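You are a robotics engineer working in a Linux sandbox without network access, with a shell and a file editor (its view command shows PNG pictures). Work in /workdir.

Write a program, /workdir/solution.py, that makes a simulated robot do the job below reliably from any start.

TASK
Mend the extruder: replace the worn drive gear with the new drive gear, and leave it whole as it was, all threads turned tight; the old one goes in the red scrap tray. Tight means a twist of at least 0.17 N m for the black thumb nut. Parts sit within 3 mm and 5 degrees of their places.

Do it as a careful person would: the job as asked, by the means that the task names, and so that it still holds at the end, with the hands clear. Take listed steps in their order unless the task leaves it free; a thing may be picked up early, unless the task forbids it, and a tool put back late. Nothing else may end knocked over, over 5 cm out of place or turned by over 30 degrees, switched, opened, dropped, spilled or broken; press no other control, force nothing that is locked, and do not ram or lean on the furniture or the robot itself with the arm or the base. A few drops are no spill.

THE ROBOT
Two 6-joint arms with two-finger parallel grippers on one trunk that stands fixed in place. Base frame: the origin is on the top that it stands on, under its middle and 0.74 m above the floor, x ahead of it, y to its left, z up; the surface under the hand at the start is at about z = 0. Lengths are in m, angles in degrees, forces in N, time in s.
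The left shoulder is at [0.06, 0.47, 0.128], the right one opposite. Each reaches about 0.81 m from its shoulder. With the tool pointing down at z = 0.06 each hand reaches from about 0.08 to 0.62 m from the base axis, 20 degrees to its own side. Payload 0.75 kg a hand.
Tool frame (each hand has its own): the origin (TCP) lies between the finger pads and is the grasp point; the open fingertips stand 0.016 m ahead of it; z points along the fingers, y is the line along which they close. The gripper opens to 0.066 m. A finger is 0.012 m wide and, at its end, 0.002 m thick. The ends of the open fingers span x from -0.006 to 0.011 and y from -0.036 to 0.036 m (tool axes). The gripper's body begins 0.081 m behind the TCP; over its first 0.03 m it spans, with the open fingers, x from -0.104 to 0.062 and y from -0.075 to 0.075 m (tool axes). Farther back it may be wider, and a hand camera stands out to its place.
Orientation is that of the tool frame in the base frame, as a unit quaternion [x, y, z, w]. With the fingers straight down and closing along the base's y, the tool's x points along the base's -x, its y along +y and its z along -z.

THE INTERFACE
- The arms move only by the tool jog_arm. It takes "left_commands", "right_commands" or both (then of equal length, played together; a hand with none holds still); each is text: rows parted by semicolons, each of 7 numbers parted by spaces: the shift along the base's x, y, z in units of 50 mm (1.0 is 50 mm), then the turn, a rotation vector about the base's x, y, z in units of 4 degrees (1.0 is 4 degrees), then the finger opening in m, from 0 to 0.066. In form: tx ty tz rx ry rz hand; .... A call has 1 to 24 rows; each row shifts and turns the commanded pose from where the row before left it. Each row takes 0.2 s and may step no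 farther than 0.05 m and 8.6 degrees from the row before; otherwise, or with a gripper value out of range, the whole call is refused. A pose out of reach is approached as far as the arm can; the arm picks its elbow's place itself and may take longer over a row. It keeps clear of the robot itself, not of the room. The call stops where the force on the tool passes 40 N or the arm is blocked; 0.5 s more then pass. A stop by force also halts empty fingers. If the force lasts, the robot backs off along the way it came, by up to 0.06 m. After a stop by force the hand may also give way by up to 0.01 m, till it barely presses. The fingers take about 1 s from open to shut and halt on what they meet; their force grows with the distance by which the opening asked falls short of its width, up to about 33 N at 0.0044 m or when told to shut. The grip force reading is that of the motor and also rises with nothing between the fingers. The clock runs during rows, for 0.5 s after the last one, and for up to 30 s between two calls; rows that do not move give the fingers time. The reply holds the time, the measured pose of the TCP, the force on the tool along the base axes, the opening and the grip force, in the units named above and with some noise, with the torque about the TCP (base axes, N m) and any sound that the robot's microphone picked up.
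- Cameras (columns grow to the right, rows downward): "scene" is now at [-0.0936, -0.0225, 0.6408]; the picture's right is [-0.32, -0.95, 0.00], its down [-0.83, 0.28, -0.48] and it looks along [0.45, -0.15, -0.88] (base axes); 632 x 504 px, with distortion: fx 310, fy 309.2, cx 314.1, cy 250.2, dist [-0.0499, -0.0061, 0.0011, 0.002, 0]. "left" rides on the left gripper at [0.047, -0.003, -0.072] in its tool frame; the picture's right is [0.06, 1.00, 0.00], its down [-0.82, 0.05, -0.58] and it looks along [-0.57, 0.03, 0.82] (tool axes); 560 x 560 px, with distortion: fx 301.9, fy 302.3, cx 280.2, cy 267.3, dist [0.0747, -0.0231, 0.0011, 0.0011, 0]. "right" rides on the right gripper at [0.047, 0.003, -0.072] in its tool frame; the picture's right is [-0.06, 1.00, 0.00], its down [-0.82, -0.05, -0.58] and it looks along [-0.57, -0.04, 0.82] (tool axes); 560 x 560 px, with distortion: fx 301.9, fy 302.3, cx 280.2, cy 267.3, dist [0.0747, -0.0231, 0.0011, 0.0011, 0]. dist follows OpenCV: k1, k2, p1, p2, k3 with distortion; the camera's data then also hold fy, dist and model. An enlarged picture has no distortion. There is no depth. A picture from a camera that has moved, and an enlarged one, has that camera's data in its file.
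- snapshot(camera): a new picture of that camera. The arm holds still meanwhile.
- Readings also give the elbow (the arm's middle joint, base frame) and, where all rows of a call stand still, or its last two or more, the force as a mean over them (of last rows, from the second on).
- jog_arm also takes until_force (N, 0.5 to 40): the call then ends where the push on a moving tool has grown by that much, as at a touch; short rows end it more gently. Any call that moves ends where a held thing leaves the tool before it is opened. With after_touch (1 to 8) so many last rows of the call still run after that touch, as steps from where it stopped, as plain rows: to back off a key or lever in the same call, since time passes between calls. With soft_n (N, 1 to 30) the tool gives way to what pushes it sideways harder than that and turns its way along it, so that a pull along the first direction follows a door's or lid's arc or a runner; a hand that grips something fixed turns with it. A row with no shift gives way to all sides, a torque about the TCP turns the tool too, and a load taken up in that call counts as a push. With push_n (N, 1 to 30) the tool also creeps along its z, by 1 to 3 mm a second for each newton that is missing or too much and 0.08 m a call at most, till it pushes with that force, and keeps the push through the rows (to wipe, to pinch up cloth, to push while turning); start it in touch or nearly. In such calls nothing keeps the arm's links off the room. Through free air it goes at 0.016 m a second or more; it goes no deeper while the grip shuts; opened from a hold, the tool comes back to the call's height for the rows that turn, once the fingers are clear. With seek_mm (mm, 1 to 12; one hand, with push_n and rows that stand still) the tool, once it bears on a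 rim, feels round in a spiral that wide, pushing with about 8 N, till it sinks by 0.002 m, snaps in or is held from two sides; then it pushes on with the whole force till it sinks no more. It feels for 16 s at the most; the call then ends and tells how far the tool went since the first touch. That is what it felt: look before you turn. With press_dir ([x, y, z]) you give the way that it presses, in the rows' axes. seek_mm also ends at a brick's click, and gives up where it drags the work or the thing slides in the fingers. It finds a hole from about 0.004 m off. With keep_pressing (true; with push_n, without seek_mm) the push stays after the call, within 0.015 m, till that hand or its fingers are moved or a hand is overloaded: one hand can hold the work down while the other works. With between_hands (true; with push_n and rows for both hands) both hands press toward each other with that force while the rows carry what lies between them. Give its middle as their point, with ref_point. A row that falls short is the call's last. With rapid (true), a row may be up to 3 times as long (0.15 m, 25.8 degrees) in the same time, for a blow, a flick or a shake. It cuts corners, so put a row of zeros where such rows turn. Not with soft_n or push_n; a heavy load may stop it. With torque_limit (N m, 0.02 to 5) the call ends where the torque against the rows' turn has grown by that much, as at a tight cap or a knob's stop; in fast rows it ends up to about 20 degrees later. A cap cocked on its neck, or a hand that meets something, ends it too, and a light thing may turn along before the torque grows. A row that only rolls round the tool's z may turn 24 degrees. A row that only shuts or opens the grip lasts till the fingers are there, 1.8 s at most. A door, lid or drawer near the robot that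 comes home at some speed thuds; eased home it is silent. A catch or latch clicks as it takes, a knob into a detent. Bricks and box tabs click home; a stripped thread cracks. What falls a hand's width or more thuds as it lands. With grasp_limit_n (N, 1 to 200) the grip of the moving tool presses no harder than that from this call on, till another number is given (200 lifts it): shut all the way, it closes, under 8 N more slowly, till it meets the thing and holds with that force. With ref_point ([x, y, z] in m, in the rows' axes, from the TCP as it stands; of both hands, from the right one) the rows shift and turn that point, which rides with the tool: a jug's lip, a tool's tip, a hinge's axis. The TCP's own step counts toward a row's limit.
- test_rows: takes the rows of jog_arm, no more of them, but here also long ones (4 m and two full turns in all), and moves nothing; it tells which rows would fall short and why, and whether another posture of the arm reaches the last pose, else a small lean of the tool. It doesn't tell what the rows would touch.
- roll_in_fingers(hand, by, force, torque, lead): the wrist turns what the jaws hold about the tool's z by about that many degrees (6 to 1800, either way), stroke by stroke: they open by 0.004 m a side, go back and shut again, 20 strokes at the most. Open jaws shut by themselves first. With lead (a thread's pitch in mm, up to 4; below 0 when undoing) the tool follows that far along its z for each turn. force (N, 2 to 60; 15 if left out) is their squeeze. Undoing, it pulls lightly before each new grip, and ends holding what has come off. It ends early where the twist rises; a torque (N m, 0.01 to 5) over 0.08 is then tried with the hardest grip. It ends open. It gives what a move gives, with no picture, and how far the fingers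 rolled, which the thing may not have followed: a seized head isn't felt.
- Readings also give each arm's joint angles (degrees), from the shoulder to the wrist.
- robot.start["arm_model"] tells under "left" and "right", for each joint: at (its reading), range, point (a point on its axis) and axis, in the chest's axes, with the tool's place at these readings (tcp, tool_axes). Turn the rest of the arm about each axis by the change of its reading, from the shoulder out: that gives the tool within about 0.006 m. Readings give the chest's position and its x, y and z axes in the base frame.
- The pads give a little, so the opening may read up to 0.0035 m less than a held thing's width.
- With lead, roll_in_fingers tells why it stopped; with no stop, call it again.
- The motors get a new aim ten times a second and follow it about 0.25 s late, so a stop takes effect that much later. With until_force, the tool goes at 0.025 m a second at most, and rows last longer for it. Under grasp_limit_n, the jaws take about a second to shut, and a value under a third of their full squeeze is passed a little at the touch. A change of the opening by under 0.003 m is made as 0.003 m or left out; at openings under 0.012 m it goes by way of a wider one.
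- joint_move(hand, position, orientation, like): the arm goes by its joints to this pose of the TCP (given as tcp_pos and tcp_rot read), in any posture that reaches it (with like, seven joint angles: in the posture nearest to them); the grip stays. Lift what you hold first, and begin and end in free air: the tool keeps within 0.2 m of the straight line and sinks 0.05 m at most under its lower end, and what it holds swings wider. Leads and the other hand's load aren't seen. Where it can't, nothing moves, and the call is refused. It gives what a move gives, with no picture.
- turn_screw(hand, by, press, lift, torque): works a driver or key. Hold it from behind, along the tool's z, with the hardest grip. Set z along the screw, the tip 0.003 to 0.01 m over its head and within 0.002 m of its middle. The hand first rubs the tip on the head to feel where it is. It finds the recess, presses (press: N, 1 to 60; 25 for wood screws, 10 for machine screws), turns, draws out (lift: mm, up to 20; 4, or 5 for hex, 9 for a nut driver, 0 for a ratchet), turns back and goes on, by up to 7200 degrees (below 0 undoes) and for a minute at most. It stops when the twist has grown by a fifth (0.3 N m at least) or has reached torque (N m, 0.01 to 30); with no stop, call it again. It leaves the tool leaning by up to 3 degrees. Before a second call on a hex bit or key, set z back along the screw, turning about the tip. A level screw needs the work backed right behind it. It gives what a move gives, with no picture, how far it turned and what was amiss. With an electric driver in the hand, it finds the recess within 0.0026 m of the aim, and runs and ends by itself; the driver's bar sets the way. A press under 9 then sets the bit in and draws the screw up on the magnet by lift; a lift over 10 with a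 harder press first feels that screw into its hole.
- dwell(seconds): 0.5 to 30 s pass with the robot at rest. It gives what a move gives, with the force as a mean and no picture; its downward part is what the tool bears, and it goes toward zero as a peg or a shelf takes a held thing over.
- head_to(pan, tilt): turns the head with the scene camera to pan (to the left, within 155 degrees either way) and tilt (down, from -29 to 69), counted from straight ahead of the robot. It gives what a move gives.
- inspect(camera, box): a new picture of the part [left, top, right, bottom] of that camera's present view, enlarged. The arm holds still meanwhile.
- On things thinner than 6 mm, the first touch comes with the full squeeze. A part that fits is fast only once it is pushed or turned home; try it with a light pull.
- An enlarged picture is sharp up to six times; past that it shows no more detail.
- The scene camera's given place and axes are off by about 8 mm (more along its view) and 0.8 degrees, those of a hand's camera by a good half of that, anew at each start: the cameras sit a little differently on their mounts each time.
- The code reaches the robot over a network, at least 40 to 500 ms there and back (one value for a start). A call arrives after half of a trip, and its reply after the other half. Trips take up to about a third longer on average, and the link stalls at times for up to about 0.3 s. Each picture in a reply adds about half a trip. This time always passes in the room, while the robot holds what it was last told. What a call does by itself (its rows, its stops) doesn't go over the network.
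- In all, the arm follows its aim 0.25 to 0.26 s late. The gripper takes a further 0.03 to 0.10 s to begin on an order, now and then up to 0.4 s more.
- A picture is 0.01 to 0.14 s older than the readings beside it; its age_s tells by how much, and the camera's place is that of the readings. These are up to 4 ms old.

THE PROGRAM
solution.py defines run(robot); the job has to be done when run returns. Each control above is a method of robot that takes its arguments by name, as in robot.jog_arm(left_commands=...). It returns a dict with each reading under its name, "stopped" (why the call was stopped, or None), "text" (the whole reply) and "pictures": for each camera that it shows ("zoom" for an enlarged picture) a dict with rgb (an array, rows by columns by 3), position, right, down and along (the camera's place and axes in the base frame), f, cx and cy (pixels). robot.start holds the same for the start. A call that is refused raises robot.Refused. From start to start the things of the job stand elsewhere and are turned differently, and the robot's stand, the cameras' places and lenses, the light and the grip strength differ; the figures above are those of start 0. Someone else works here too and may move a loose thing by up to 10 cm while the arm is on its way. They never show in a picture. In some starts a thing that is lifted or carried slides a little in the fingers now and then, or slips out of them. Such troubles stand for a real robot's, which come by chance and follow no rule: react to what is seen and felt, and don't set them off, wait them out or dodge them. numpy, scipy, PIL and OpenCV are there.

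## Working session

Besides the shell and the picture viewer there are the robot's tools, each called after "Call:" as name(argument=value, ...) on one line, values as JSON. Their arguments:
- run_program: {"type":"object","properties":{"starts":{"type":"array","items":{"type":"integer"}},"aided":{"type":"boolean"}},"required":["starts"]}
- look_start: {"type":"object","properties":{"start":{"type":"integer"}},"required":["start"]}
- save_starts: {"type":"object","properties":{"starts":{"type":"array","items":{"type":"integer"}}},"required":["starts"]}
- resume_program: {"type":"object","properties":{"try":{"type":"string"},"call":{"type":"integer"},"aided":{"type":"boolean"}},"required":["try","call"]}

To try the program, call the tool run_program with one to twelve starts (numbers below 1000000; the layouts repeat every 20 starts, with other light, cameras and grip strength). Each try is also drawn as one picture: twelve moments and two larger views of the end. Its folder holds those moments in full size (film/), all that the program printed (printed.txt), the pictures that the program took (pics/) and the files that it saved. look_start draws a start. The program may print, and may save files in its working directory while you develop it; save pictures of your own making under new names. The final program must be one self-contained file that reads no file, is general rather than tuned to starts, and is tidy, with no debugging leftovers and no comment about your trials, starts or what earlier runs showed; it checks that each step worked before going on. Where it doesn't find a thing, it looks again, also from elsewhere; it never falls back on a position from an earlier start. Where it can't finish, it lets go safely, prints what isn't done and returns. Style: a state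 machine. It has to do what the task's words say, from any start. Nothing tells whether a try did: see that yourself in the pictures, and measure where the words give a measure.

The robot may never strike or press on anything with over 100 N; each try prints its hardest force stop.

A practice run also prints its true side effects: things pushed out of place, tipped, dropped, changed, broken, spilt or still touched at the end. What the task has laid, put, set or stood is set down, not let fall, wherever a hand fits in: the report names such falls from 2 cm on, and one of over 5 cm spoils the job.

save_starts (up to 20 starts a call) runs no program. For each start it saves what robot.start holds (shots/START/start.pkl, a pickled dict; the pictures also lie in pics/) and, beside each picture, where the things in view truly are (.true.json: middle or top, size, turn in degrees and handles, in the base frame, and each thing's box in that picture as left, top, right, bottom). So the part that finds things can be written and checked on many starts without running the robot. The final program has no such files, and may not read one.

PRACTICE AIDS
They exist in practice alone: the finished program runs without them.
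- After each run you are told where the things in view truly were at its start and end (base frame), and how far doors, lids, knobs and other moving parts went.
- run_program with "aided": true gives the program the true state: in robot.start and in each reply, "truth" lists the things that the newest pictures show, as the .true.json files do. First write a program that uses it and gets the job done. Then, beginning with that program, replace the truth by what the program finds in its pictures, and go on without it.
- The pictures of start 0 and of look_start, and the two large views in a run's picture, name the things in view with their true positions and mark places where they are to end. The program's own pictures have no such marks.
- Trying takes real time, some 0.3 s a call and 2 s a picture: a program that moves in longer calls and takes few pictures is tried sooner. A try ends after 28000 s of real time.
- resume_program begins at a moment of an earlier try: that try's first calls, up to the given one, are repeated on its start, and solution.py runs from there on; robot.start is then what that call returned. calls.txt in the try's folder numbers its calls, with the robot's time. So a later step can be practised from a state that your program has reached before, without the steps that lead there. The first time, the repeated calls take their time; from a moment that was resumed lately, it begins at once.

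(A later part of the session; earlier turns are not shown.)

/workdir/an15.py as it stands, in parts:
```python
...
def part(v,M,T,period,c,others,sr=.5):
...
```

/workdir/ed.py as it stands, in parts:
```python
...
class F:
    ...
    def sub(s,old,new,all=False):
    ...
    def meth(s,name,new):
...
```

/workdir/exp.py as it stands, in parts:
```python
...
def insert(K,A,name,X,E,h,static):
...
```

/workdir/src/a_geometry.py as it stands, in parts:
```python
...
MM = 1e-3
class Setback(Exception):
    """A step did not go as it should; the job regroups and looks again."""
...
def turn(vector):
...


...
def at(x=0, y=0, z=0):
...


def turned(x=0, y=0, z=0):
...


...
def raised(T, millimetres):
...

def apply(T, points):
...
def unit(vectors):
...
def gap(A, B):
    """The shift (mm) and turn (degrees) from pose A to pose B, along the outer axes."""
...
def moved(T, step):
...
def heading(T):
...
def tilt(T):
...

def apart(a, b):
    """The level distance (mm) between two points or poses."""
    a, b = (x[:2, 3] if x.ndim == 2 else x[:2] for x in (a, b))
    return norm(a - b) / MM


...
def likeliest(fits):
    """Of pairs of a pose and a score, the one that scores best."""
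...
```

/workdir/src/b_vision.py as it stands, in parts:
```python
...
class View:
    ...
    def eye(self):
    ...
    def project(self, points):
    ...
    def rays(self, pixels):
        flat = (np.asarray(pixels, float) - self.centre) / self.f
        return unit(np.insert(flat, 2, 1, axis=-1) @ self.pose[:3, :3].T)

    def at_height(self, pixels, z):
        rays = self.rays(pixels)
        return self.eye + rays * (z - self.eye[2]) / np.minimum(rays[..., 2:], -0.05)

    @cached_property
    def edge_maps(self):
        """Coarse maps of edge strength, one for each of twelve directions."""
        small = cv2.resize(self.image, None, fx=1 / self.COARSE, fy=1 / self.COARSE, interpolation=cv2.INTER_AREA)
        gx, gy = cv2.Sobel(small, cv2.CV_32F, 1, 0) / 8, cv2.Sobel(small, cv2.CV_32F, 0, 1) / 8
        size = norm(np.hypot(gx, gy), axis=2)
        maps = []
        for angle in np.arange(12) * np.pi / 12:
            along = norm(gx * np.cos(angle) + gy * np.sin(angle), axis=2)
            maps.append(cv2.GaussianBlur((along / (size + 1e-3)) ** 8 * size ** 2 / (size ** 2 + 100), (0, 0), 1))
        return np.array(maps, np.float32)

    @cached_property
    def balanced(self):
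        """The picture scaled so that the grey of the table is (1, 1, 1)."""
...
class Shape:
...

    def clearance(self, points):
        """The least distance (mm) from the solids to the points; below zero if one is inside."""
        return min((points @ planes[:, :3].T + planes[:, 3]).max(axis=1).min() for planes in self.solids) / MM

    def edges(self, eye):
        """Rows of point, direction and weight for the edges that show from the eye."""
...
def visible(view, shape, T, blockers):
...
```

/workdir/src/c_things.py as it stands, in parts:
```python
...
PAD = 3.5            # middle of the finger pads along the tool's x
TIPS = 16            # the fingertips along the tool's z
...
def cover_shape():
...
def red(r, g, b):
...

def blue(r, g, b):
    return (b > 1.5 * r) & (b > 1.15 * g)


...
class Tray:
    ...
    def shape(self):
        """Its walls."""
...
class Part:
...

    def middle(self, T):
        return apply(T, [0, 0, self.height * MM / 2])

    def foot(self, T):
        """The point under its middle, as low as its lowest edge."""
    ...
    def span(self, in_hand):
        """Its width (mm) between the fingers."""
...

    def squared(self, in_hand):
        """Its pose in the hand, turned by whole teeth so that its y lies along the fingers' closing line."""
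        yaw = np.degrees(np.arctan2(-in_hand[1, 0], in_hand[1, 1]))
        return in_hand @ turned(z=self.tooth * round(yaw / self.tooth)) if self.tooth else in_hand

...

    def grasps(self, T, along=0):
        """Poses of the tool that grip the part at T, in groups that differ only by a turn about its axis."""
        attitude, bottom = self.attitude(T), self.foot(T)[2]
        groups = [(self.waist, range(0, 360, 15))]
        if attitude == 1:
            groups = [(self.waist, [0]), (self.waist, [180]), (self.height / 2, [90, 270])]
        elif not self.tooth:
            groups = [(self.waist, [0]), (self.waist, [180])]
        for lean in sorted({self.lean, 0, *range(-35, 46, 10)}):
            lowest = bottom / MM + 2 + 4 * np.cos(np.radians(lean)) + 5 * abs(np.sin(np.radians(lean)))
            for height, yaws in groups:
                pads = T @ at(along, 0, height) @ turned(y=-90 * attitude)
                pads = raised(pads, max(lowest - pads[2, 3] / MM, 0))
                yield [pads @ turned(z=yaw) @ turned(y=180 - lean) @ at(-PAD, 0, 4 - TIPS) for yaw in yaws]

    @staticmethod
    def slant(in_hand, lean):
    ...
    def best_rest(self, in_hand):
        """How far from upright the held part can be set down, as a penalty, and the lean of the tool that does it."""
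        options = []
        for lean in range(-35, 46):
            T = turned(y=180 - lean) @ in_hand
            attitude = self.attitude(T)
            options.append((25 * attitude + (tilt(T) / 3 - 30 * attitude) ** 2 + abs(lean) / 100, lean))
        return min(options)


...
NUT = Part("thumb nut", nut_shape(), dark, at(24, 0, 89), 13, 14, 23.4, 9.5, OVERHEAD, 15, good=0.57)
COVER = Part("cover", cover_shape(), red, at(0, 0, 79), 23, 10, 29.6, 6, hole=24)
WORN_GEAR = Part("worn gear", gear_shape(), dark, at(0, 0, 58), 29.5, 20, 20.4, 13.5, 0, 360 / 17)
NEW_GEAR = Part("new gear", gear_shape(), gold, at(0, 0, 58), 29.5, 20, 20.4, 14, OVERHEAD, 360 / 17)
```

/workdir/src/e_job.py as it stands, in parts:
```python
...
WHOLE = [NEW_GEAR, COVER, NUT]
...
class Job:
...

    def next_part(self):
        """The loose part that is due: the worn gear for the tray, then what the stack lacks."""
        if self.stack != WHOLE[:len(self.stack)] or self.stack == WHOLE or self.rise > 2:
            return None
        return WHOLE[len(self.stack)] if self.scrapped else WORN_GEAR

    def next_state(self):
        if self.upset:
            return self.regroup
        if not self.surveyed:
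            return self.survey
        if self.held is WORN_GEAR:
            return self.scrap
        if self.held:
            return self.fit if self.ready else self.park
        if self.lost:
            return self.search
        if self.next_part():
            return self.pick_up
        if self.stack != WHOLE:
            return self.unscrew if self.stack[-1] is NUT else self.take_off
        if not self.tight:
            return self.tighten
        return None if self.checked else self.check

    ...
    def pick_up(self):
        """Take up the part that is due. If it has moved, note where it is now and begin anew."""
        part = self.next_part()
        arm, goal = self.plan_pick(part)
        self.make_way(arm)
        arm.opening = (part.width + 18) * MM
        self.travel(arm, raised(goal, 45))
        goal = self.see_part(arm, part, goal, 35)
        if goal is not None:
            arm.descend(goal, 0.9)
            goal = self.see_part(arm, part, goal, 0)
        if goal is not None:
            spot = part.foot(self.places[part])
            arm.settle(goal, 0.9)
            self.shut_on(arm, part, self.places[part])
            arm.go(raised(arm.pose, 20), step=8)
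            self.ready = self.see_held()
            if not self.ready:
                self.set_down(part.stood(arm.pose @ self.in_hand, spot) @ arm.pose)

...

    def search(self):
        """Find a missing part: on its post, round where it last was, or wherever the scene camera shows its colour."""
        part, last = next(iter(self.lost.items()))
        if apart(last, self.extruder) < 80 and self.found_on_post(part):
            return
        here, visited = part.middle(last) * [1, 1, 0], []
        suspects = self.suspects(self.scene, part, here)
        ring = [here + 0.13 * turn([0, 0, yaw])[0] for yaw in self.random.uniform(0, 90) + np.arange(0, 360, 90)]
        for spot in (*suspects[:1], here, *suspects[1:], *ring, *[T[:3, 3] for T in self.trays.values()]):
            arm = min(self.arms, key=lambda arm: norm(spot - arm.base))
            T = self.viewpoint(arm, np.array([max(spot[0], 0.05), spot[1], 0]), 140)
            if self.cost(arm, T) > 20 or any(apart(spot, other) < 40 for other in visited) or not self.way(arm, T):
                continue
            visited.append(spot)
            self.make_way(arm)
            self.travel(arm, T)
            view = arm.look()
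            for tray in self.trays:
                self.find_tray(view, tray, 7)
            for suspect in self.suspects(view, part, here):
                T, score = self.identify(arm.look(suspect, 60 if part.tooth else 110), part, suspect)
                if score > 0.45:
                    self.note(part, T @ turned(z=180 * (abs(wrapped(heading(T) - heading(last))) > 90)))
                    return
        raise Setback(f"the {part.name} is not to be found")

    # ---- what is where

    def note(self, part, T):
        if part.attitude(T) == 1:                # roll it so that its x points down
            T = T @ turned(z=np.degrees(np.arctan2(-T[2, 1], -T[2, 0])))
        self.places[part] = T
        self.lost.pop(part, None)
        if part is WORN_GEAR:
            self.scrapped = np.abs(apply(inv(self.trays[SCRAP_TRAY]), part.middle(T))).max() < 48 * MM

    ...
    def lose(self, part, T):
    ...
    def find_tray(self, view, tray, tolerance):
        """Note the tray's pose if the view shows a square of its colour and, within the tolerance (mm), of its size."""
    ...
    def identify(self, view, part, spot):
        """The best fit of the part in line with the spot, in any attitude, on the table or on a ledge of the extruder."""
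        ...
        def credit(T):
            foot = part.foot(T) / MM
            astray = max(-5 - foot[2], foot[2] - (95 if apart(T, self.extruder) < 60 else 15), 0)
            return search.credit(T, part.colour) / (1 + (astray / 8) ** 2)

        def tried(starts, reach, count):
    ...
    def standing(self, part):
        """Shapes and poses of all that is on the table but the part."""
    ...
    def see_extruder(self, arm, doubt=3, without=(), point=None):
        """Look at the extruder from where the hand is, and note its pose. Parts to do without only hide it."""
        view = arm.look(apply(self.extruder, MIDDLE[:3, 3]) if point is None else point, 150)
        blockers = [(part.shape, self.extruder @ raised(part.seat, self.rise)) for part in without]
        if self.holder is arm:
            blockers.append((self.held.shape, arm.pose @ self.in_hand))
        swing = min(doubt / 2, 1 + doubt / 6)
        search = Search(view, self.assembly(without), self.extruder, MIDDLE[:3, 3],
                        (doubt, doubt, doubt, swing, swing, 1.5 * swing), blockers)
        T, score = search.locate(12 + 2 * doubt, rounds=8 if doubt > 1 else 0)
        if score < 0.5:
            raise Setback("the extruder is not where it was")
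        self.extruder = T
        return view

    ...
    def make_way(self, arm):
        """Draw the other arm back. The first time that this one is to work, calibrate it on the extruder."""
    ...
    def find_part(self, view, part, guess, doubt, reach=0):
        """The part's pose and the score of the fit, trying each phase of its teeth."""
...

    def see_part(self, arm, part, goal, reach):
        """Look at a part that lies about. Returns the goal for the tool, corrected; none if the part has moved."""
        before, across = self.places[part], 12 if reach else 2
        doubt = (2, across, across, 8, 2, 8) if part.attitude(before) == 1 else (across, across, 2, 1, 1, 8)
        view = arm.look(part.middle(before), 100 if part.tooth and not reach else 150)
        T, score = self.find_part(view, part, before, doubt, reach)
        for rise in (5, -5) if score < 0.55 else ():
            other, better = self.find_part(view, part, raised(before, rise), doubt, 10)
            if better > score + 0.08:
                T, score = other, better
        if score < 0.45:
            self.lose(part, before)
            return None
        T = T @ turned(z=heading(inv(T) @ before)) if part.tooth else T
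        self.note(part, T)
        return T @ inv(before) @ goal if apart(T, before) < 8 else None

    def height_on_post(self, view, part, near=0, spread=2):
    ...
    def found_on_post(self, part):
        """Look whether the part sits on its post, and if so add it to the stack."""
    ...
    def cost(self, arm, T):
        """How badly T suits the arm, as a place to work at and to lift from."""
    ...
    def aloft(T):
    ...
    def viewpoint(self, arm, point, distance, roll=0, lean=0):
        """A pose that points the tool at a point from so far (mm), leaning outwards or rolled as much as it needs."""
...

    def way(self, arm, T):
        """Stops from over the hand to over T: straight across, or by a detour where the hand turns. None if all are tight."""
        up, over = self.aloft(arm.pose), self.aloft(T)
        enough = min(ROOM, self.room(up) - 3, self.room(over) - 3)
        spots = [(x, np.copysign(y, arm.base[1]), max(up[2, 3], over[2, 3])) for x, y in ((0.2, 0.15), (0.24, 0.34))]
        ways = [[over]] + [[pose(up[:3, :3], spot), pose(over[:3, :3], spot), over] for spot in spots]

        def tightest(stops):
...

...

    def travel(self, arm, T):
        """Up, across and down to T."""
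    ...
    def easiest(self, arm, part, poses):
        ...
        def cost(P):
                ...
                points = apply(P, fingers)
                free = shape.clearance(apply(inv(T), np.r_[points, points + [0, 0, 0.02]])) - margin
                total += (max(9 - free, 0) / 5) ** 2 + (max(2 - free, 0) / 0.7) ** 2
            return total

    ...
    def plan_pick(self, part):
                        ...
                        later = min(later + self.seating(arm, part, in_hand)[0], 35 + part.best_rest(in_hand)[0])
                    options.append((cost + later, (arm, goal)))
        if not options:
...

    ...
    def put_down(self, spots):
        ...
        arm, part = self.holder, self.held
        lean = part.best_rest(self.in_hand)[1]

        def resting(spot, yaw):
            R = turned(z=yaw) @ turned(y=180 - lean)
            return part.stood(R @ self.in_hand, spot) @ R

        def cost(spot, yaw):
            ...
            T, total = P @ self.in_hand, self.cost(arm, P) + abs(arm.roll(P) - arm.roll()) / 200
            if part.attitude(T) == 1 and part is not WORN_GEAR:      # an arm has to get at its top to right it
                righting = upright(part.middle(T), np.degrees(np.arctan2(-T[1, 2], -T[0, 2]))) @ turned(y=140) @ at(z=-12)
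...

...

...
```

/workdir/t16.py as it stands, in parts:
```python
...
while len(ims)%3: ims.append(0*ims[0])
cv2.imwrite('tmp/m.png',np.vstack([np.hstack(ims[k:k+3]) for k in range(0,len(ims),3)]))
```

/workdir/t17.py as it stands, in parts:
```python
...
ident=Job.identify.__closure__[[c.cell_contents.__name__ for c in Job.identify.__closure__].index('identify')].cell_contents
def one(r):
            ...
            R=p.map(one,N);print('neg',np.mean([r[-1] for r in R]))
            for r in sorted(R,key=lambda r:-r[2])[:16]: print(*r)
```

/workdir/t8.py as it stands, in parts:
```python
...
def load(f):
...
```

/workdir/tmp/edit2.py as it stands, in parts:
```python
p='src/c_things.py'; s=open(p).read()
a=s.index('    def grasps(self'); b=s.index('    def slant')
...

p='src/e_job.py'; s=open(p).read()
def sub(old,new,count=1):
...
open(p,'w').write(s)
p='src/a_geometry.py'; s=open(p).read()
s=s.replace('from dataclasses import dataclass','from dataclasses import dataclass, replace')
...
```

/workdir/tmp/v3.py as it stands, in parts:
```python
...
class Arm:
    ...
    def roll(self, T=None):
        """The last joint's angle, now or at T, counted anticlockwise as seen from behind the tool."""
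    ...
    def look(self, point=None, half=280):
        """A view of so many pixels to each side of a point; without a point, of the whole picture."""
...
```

```bash
cd /workdir && cat > t18.py <<'E'
from t17 import *
def show(f):
    V,j,d=load('runs/%s.pkl'%f);j.random=np.random.default_rng(0);part=d['part'];T,sc=ident(j,V,part,d['spot'])
    im=(255*(V.rgb[...,::-1]/255)**.7).astype(np.uint8)
    if T is not None:
        for p in V.project(apply(T,visible(V,part.shape,T,j.standing(part))[0])): cv2.circle(im,(int(p[0]*8),int(p[1]*8)),9,(0,255,0),-1,cv2.LINE_AA,3)
    im=cv2.resize(im,(400,400),interpolation=cv2.INTER_AREA);cv2.putText(im,'%s %.2f'%(f[4:],sc),(4,22),0,.6,(0,255,255),2);return im
with Pool(2) as p: ims=p.map(show,sys.argv[1:])
while len(ims)%4: ims.append(0*ims[0])
cv2.imwrite('tmp/m.png',np.vstack([np.hstack(ims[k:k+4]) for k in range(0,len(ims),4)]))
E
OMP_NUM_THREADS=1 python3 t18.py 046_start30/id_0314 046_start21/id_1201 046_start21/id_0594 046_start21/id_1254 046_start27/id_1396 046_start30/id_0184 046_start27/id_0875 046_start21/id_1130 046_start27/id_1207 046_start27/id_1530 046_start24/id_0407 046_start21/id_0872
```

```text
(no output)
```

View /workdir/tmp/m.png

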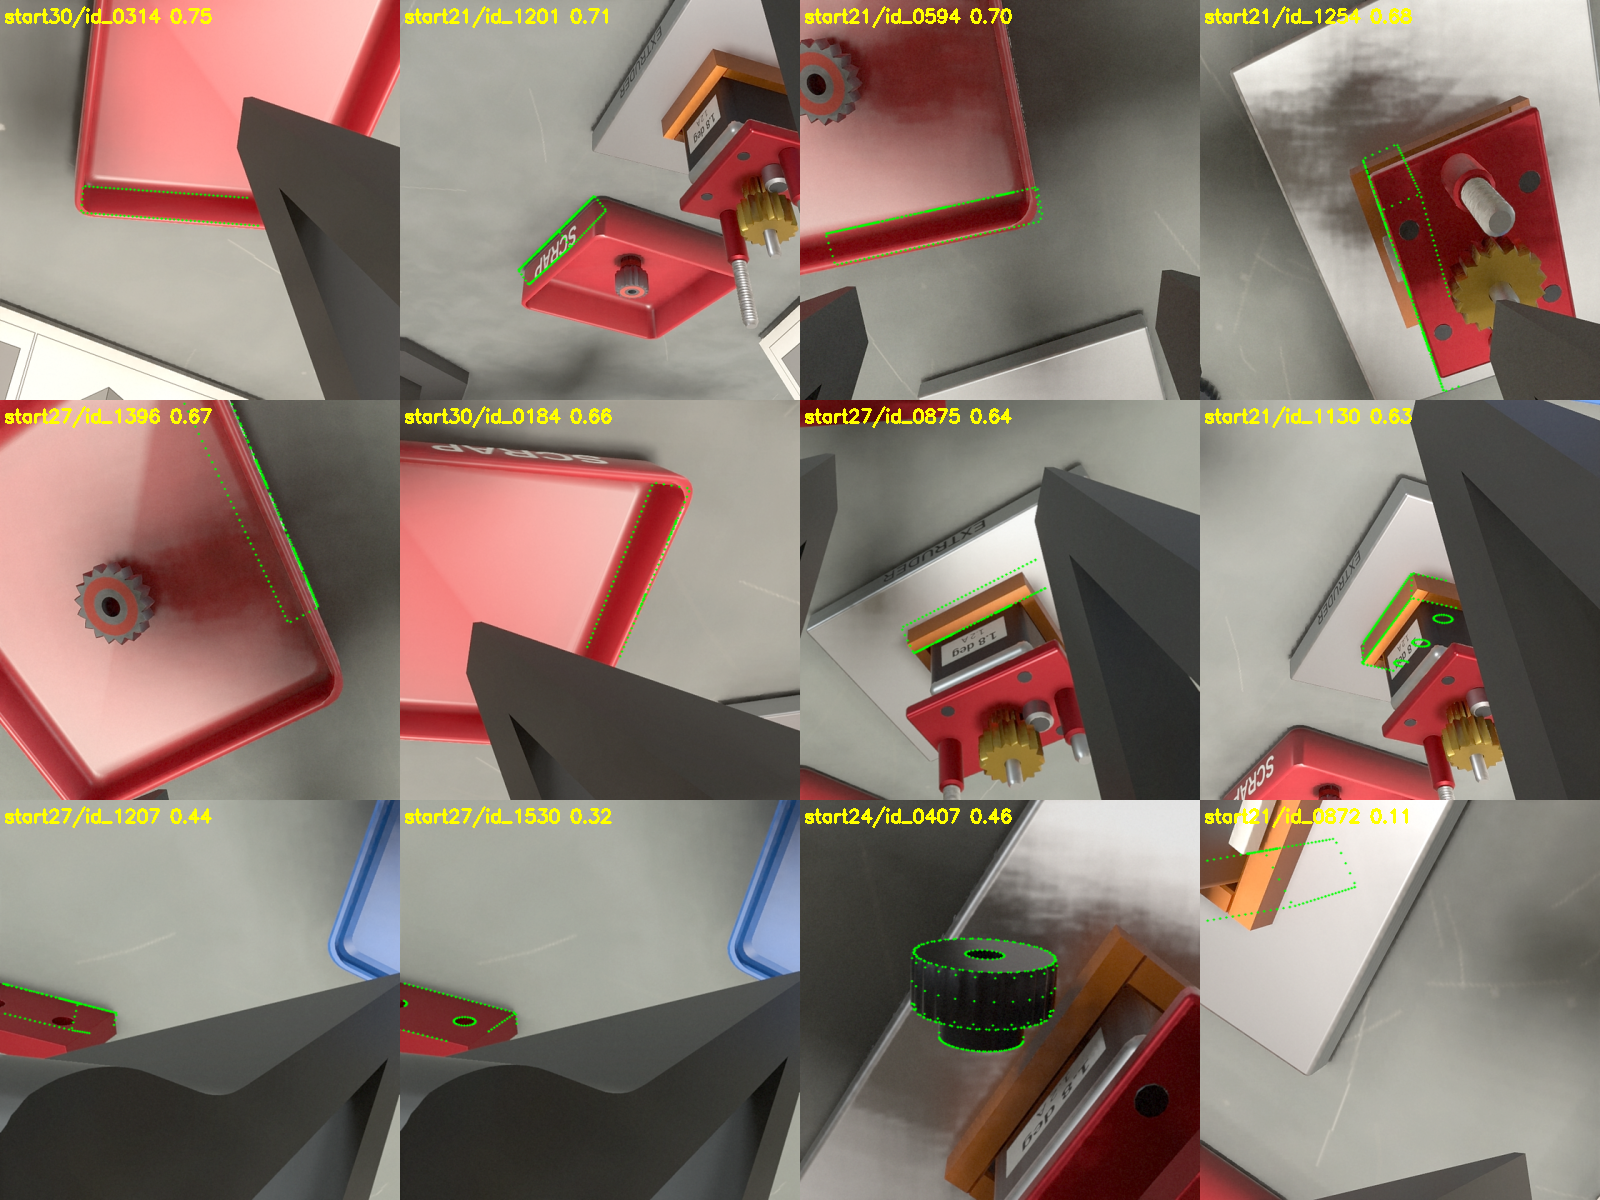

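```bash
cd /workdir && python3 - <<'E'
from ed import F
with F('src/b_vision.py') as f:
    f.meth('credit','''
    def credit(self, T, colour, contrast):
        """From 0 to 1: whether enough of the shape shows at T, with this colour within its outline and not round it."""
        view, points = self.view, visible(self.view, self.shape, T, self.blockers)[0]
        if len(points) < 25:
            return 0
        corners = view.project(apply(T, points))
        corners = corners[ConvexHull(corners, qhull_options="QJ").vertices]
        sides = np.roll(corners, 1, axis=0) - corners
        outline = np.vstack([corners + u * sides for u in (0.1, 0.3, 0.5, 0.7, 0.9)])
        lengths = np.tile(norm(sides, axis=1), 5)
        middle = apply(T, self.pivot)
        outward = np.tile(sides[:, ::-1] * [-1, 1], (5, 1)) / (lengths[:, None] + 1e-6) * view.f * MM / norm(middle - view.eye)

        def fill(pixels):
            x, y = np.clip(pixels, 0, view.size - 1).astype(int).T
            return np.average(colour(*view.balanced[y, x].T), weights=lengths)

        within = sum(fill(outline + u * (view.project(middle) - outline)) for u in (0.2, 0.5))
        share = len(points) / len(self.shape.edges(apply(inv(T), view.eye)))
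        return min(within, 1) * (1 - contrast * fill(outline + 3 * outward)) * min(share / 0.7, 1)
''')
with F('src/e_job.py') as f:
    f.sub('''            return search.credit(T, part.colour) / (1 + (astray / 8) ** 2)
''','''            plain = not part.tooth and abs(unit(view.eye - part.middle(T)) @ T[:3, 2]) < 0.6     # no hole shows
            return search.credit(T, part.colour, 1 if plain else 0.2) / (1 + (astray / 8) ** 2)
''')
with F('src/c_things.py') as f:
    f.sub('''def blue(r''','''def crimson(r, g, b):
    return red(r, g, b) & (g < 1.35 * b)


def blue(r''')
    f.sub('cover_shape(), red,','cover_shape(), crimson,')
E
sh mk.sh 'MAXSET=6'; sed -i 's/for r in sorted(R,key=lambda r:-r\[2\])\[:16\]: print(\*r)/for n in set(r[1] for r in R):\n                for r in sorted([r for r in R if r[1]==n],key=lambda r:-r[2])[:7]: print(*r)/' t17.py; time OMP_NUM_THREADS=1 python3 t17.py
```

```text
042_start12/id_0241 new gear 0.64 [2.64 2.68 0.16] 89 90 5.6
045_start13/id_0292 thumb nut 0.81 [-0.82 -4.87  0.62] 2 0 2.1
045_start16/id_0275 thumb nut 0.62 [-2.   -1.35  2.81] 2 0 2.0
045_start18/id_0246 new gear 0.56 [-6.59 -2.74  2.83] 89 90 5.5
046_start21/id_0129 thumb nut 0.52 [-0.09  5.32  2.52] 180 180 7.9
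046_start21/id_0273 new gear 0.63 [-1.28  4.76 -0.07] 90 90 7.2
046_start24/id_0131 thumb nut 0.19 [-42.93 -48.56 -77.04] 85 26 4.0
046_start24/id_0140 thumb nut 0.59 [-9.48  4.6   2.85] 26 26 9.0
046_start24/id_0188 cover 0.77 [-9.95  4.72  2.33] 0 180 2.9
046_start24/id_0286 new gear 0.58 [-10.74   5.75   1.64] 90 90 5.3
046_start24/id_0343 cover 0.76 [-13.38  -2.01 -48.96] 0 172 2.7
046_start24/id_0407 thumb nut 0.54 [-9.1   4.66  4.08] 90 90 7.3
046_start24/id_0435 thumb nut 0.63 [-9.94  4.31 -0.26] 90 90 2.9
046_start24/id_0458 thumb nut 0.55 [-9.58  5.25  2.42] 90 90 8.2
046_start24/id_0486 thumb nut 0.62 [-8.56  7.02  1.82] 90 90 2.9
046_start27/id_0148 cover 0.86 [-2.17 -3.68  1.37] 0 0 2.0
046_start27/id_0223 new gear 0.63 [-1.53  1.37 -3.31] 93 90 5.1
046_start30/id_0126 thumb nut 0.61 [ 0.24 -1.76  2.17] 91 90 5.5
046_start30/id_0128 thumb nut 0.61 [-0.18 -1.53  4.8 ] 90 90 3.7
046_start30/id_0274 cover 0.37 [ 1.49 -5.99 -0.24] 1 0 9.2
046_start21/id_0355 cover 0.75 [ 0.69 -4.84  0.17] 92 90 1.6
046_start21/id_0872 cover 0.05 [ 150.76 -182.83   10.94] 91 90 2.1
046_start21/id_1476 cover 0.84 [-0.69  2.55  1.22] 92 90 1.5
046_start27/id_0379 cover 0.79 [-0.91  3.31  1.88] 90 90 1.9
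046_start27/id_0675 cover 0.77 [-0.98  2.88  2.01] 90 90 3.8
046_start27/id_0941 cover 0.88 [-2.48 -2.91  1.46] 90 90 2.1
046_start27/id_1207 cover 0.14 [ 6.16  7.73 -3.96] 1 90 1.4
046_start27/id_1530 cover 0.14 [-0.32  9.58  6.  ] 89 90 1.3
neg 4.970731707317073
046_start24/id_0139 thumb nut 0.48 [-50.09  51.47 -74.13] 95 26 6.7
046_start24/id_0421 thumb nut 0.47 [198.33 421.56 -10.55] 91 90 8.1
046_start24/id_0414 thumb nut 0.41 [204.66 431.87 -13.3 ] 90 90 9.2
046_start24/id_0467 thumb nut 0.36 [198.16 429.52 -14.73] 90 90 6.4
046_start24/id_0473 thumb nut 0.33 [186.98 433.21  -4.59] 89 90 6.9
046_start24/id_0426 thumb nut 0.32 [ 70.92 -70.44  -8.85] 85 90 11.0
046_start24/id_0419 thumb nut 0.23 [193.9  342.27 -11.07] 89 90 2.3
046_start21/id_0594 cover 0.67 [ 132.56 -301.94   19.98] 72 90 7.4
046_start27/id_1256 cover 0.56 [ 90.29 -64.58  38.69] 2 90 10.9
046_start21/id_0907 cover 0.53 [ 140.24 -164.7    40.06] 25 90 9.7
046_start21/id_0747 cover 0.51 [ 136.59 -191.84   17.32] 87 90 14.2
046_start21/id_0991 cover 0.5 [ 121.85 -141.5    73.4 ] 1 90 10.9
046_start21/id_0532 cover 0.49 [ 126.36 -189.53   52.18] 7 90 9.7
046_start21/id_0797 cover 0.49 [ 148.02 -168.85   13.39] 13 90 6.5
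real	4m28.454s
user	8m40.482s
sys	0m1.021s
```

```bash
cd /workdir && python3 - <<'E'
from ed import F
with F('src/b_vision.py') as f:
    f.meth('clearance','''
    def clearance(self, points):
        """About how far (mm) each point is from the solids; below zero inside one."""
        return np.min([(points @ planes[:, :3].T + planes[:, 3]).max(axis=1) for planes in self.solids], axis=0) / MM
''')
with F('src/c_things.py') as f:
    f.sub('''    def middle(self, T):''','''    @cached_property
    def core(self):
        """Points all through it."""
        grid = np.mgrid[-32:33:4, -12:13:4, 1:20:4].reshape(3, -1).T * MM
        return grid[self.shape.clearance(grid) < 0]

    def middle(self, T):''')
    f.sub('''    def squared(self, in_hand):''','''    def aligned(self, T, like):
        """Of the poses that look the same as T, the one that is turned least from another."""
        if self.tooth:
            return T @ turned(z=heading(inv(T) @ like))
        twins = [T @ at(z=self.height / 2) @ turned(*axis) @ at(z=-self.height / 2) for axis in 180 * np.eye(4)[:, :3]]
        return min((twin for twin in twins if tilt(twin) < 135), key=lambda twin: norm(gap(twin, like)[3:]))

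    def squared(self, in_hand):''')
    f.meth('grasps','''
    def grasps(self, T, along=0):
        """Poses of the tool that grip the part at T, in groups that differ only by a turn about its axis."""
        attitude, bottom = self.attitude(T), self.foot(T)[2]
        flanks = [(self.waist, [0]), (self.waist, [180])]
        if attitude == 1:
            groups = [(self.height / 2, [90, 270]), *(flanks if self.tooth else ())]
        else:
            groups = [(self.waist, range(0, 360, 15))] if self.tooth else flanks
        for lean in sorted({self.lean, 0, *range(-35, 46, 10)}):
            lowest = bottom / MM + 2 + 4 * np.cos(np.radians(lean)) + 5 * abs(np.sin(np.radians(lean)))
            for height, yaws in groups:
                pads = T @ at(along, 0, height) @ turned(z=rolled(T) * (attitude == 1)) @ turned(y=-90 * attitude)
                pads = raised(pads, max(lowest - pads[2, 3] / MM, 0))
                yield [pads @ turned(z=yaw) @ turned(y=180 - lean) @ at(-PAD, 0, 4 - TIPS) for yaw in yaws]
''')
    f.sub('''            options.append((25 * attitude + (tilt(T) / 3 - 30 * attitude) ** 2 + abs(lean) / 100, lean))''',
'''            slope = 0 if self.tooth else 20 * abs(T[2, 0])
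            options.append((25 * attitude + (tilt(T) / 3 - 30 * attitude) ** 2 + slope + abs(lean) / 100, lean))''')
with F('src/a_geometry.py') as f:
    f.sub('''def apart(a, b):''','''def rolled(T):
    """The turn about its own z that points the x of a lying pose down."""
    return np.degrees(np.arctan2(-T[2, 1], -T[2, 0]))


def apart(a, b):''')
with F('src/e_job.py') as f:
    f.meth('next_part','''
    def next_part(self):
        """The loose part that is due: one that lies on the extruder, the worn gear for the tray, then what the stack lacks."""
        for part, T in self.places.items():
            if part.foot(T)[2] > 0.04:
                return part
        if self.stack != WHOLE[:len(self.stack)] or self.stack == WHOLE or self.rise > 2:
            return None
        return WHOLE[len(self.stack)] if self.scrapped else WORN_GEAR
''')
    f.sub("return self.fit if self.ready else self.park","return self.fit if self.ready and self.held is self.next_part() else self.park")
    f.meth('search','''
    def search(self):
        """Find a missing part: on its post, wherever the scene camera shows its colour, or round where it last was."""
        part, last = next(iter(self.lost.items()))
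        if last[2, 3] > 0.02 and self.found_on_post(part):
            return
        here = part.middle(last) * [1, 1, 0]
        suspects = self.suspects(self.scene, part, here)
        ring = [here + 0.13 * turn([0, 0, yaw])[0] for yaw in self.random.uniform(0, 90) + np.arange(0, 360, 90)]
        spots, visited = [*suspects[:1], here, *suspects[1:], *ring, *[T[:3, 3] for T in self.trays.values()]], []
        best, sure = (None, 0), 0.52 if part.tooth else 0.7
        while spots and best[1] < sure:
            spot = spots.pop(0)
            if all(apart(spot, other) > 40 for other in visited) and (arm := self.hover(spot)):
                visited.append(spot)
                view = arm.look()
                for tray in self.trays:
                    self.find_tray(view, tray, 7)
                for suspect in self.suspects(view, part, here):
                    if best[1] < sure:
                        best = likeliest([best, self.identify(arm.look(suspect, 60 if part.tooth else 110), part, suspect)])
                if best[1] > 0.3:
                    spots.insert(0, part.middle(best[0]))
        if best[1] < sure - 0.12:
            raise Setback(f"the {part.name} is not to be found")
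        self.note(part, part.aligned(best[0], last))
''')
    f.sub('''        if part.attitude(T) == 1:                # roll it so that its x points down
            T = T @ turned(z=np.degrees(np.arctan2(-T[2, 1], -T[2, 0])))
        self.places[part] = T
''','''        self.places[part] = T @ turned(z=rolled(T)) if part.tooth and part.attitude(T) == 1 else T
''')
    f.sub('''            foot = part.foot(T) / MM
            astray = max(-5 - foot[2], foot[2] - (95 if apart(T, self.extruder) < 60 else 15), 0)
''','''            foot = part.foot(T)[2] / MM
            astray = max(-5 - foot, foot - (95 if apart(T, self.extruder) < 60 else 15), 0) / 8
            overlap = sum(np.mean(shape.clearance(apply(inv(B) @ T, part.core)) < 0) for shape, B in search.blockers) / 0.2
''')
    f.sub("/ (1 + (astray / 8) ** 2)","/ (1 + astray ** 2 + overlap ** 2)")
    f.sub("np.r_[points, points + [0, 0, 0.02]])) - margin","np.r_[points, points + [0, 0, 0.02]])).min() - margin")
    f.sub('''        blockers = [(part.shape, self.extruder @ raised(part.seat, self.rise)) for part in without]
''','''        blockers = [(part.shape, self.extruder @ raised(part.seat, self.rise)) for part in {*without, *self.lost}]
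        blockers += [(part.shape, T) for part, T in self.places.items()]
''')
    f.meth('see_part','''
    def see_part(self, arm, part, goal, reach):
        """Look at a part that lies about. Returns the goal for the tool, corrected; none if the part has moved."""
        before = self.places[part]
        level = np.abs(before[2, :3]) < 0.7
        doubt = (*np.where(level, 12 if reach else 2, 2), *np.where(level & [1, 1, not part.tooth], 1.2, 8))
        view = arm.look(part.middle(before), 100 if part.tooth and not reach else 150)
        T, score = self.find_part(view, part, before, doubt, reach)
        if score < part.good - 0.05:
            T, score = likeliest([(T, score), self.identify(view, part, part.middle(before))])
        if score < part.good - (0.17 if part.tooth else 0.1):
            self.lose(part, before)
            return None
        T = part.aligned(T, before)
        self.note(part, T)
        return T @ inv(before) @ goal if apart(T, before) < 8 and norm(gap(T, before)[3:]) < 15 else None
''')
    f.sub('''    def way(self, arm, T):''','''    def hover(self, spot):
        """Bring the nearer hand high over the spot and return its arm, unless it cannot get there."""
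        arm = min(self.arms, key=lambda arm: norm(spot - arm.base))
        T = self.aloft(self.viewpoint(arm, np.array([max(spot[0], 0.05), spot[1], 0]), 155))
        if self.cost(arm, T) > 20 or not self.way(arm, T):
            return None
        self.make_way(arm)
        self.travel(arm, T)
        return arm

    def way(self, arm, T):''')
    f.sub("options.append((cost + later, (arm, goal)))","options.append((cost + later + tilt(turned(y=180) @ goal) / 100, (arm, goal)))")
    f.sub('''        lean = part.best_rest(self.in_hand)[1]

        def resting(spot, yaw):
            R = turned(z=yaw) @ turned(y=180 - lean)
''','''        lean = part.best_rest(self.in_hand)[1]
        tipping = 30 if part is COVER and part.span(self.in_hand) < part.width else 0     # from its edge it then drops flat

        def resting(spot, yaw):
            R = turned(z=yaw) @ turned(x=tipping) @ turned(y=180 - lean)
''')
    f.sub("if part.attitude(T) == 1 and part is not WORN_GEAR:      #","if part.attitude(T) == 1 and part in (NUT, NEW_GEAR):    #")
E
cat >> devrun.py <<'E'
MAX_STEPS=70
E
sh mk.sh 'MAXSET=6';  time OMP_NUM_THREADS=1 python3 t17.py | awk '{print}' | cut -c1-100
```

```text
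042_start12/id_0241 new gear 0.64 [2.64 2.68 0.16] 89 90 6.3
045_start13/id_0292 thumb nut 0.81 [-0.82 -4.87  0.62] 2 0 1.6
045_start16/id_0275 thumb nut 0.62 [-2.   -1.35  2.81] 2 0 1.7
045_start18/id_0246 new gear 0.56 [-6.59 -2.74  2.83] 89 90 6.2
046_start21/id_0129 thumb nut 0.52 [-0.09  5.32  2.52] 180 180 7.8
046_start21/id_0273 new gear 0.63 [-1.28  4.76 -0.07] 90 90 6.1
046_start24/id_0131 thumb nut 0.19 [-42.93 -48.56 -77.04] 85 26 4.4
046_start24/id_0140 thumb nut 0.2 [-7.03  2.69  3.2 ] 89 26 5.8
046_start24/id_0188 cover 0.77 [-9.95  4.72  2.33] 0 180 4.0
046_start24/id_0286 new gear 0.59 [-10.81   5.62   1.89] 89 90 7.8
046_start24/id_0343 cover 0.76 [-13.38  -2.01 -48.96] 0 172 2.9
046_start24/id_0407 thumb nut 0.54 [-9.13  4.71  4.29] 90 90 7.5
046_start24/id_0435 thumb nut 0.63 [-9.94  4.31 -0.26] 90 90 2.6
046_start24/id_0458 thumb nut 0.55 [-9.56  5.22  2.28] 90 90 8.0
046_start24/id_0486 thumb nut 0.62 [-8.56  7.02  1.82] 90 90 3.6
046_start27/id_0148 cover 0.86 [-2.17 -3.68  1.37] 0 0 2.2
046_start27/id_0223 new gear 0.63 [-1.53  1.37 -3.31] 93 90 6.2
046_start30/id_0126 thumb nut 0.18 [-36.61  58.99 -88.45] 87 90 6.3
046_start30/id_0128 thumb nut 0.61 [-0.18 -1.53  4.8 ] 90 90 3.2
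046_start30/id_0274 cover 0.36 [ 1.49 -5.99 -0.24] 1 0 9.8
046_start21/id_0355 cover 0.75 [ 0.69 -4.84  0.17] 92 90 1.8
046_start21/id_0872 cover 0.04 [ 150.76 -182.83   10.94] 91 90 2.4
046_start21/id_1476 cover 0.84 [-0.69  2.55  1.22] 92 90 1.8
046_start27/id_0379 cover 0.79 [-0.91  3.31  1.88] 90 90 2.1
046_start27/id_0675 cover 0.77 [-0.98  2.88  2.01] 90 90 4.2
046_start27/id_0941 cover 0.88 [-2.48 -2.91  1.46] 90 90 2.7
046_start27/id_1207 cover 0.14 [ 6.16  7.73 -3.96] 1 90 1.6
046_start27/id_1530 cover 0.14 [-0.32  9.58  6.  ] 89 90 2.0
neg 5.391463414634146
046_start24/id_0139 thumb nut 0.48 [-50.09  51.47 -74.13] 95 26 9.6
046_start24/id_0421 thumb nut 0.47 [198.33 421.56 -10.55] 91 90 5.9
046_start24/id_0414 thumb nut 0.41 [204.66 431.87 -13.3 ] 90 90 8.5
046_start24/id_0467 thumb nut 0.36 [198.16 429.52 -14.73] 90 90 6.0
046_start24/id_0473 thumb nut 0.33 [186.98 433.21  -4.59] 89 90 6.1
046_start24/id_0419 thumb nut 0.23 [193.9  342.27 -11.07] 89 90 1.9
046_start24/id_0426 thumb nut 0.23 [ 71.77 -69.1   -1.18] 85 90 2.6
046_start21/id_0594 cover 0.71 [ 134.81 -303.02   21.39] 72 90 6.1
046_start21/id_0991 cover 0.5 [ 121.85 -141.49   73.4 ] 1 90 11.5
046_start21/id_1254 cover 0.5 [ 147.55 -179.71   60.74] 88 90 8.3
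046_start27/id_1256 cover 0.49 [ 98.73 -47.32  68.66] 16 90 13.4
046_start21/id_0678 cover 0.48 [ 115.51 -130.94   85.6 ] 90 90 10.2
046_start21/id_1441 cover 0.47 [ 123.06 -155.13   78.53] 1 90 15.0
046_start21/id_0477 cover 0.46 [ 116.09 -117.16   90.94] 90 90 10.4
real	4m46.654s
user	9m20.025s
sys	0m1.019s
```

```bash
cd /workdir; ls; wc -l src/*.py src_v4/*.py; cat mk.sh
```

```text
an1.py
an10.py
an11.py
an12.py
an13.py
an14.py
an15.py
an16.py
an17.py
an2.py
an3.py
an4.py
an5.py
an6.py
an7.py
an8.py
an9.py
brief.sh
calib.py
ctl.py
ctl_old.py
dev.py
devlib.py
devrun.py
ed.py
exp.py
exp1.py
job0.py
kin.py
link.py
load.py
mk.sh
models.py
mont.py
pics
plot.py
runs
shots
solution.py
src
src_v1
src_v2
src_v3
src_v4
start0
t1.py
t10.py
t11.py
t12.py
t13.py
t14.py
t15.py
t16.py
t17.py
t18.py
t2.py
t3.py
t4.py
t5.py
t6.py
t7.py
t8.py
t9.py
tmp
vis.py
   121 src/a_geometry.py
   333 src/b_vision.py
   214 src/c_things.py
   261 src/d_arm.py
   866 src/e_job.py
   105 src_v4/a_geometry.py
   326 src_v4/b_vision.py
   181 src_v4/c_things.py
   261 src_v4/d_arm.py
   821 src_v4/e_job.py
  3489 total
# usage: sh mk.sh final | sh mk.sh 'RESUME=(27,100);MAXSET=1'
cd /workdir
cat src/[a-z]_*.py > solution.py
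if [ "$1" != final ]; then cat devrun.py >> solution.py; echo "$1" >> solution.py; fi
python3 -c "import solution"
```

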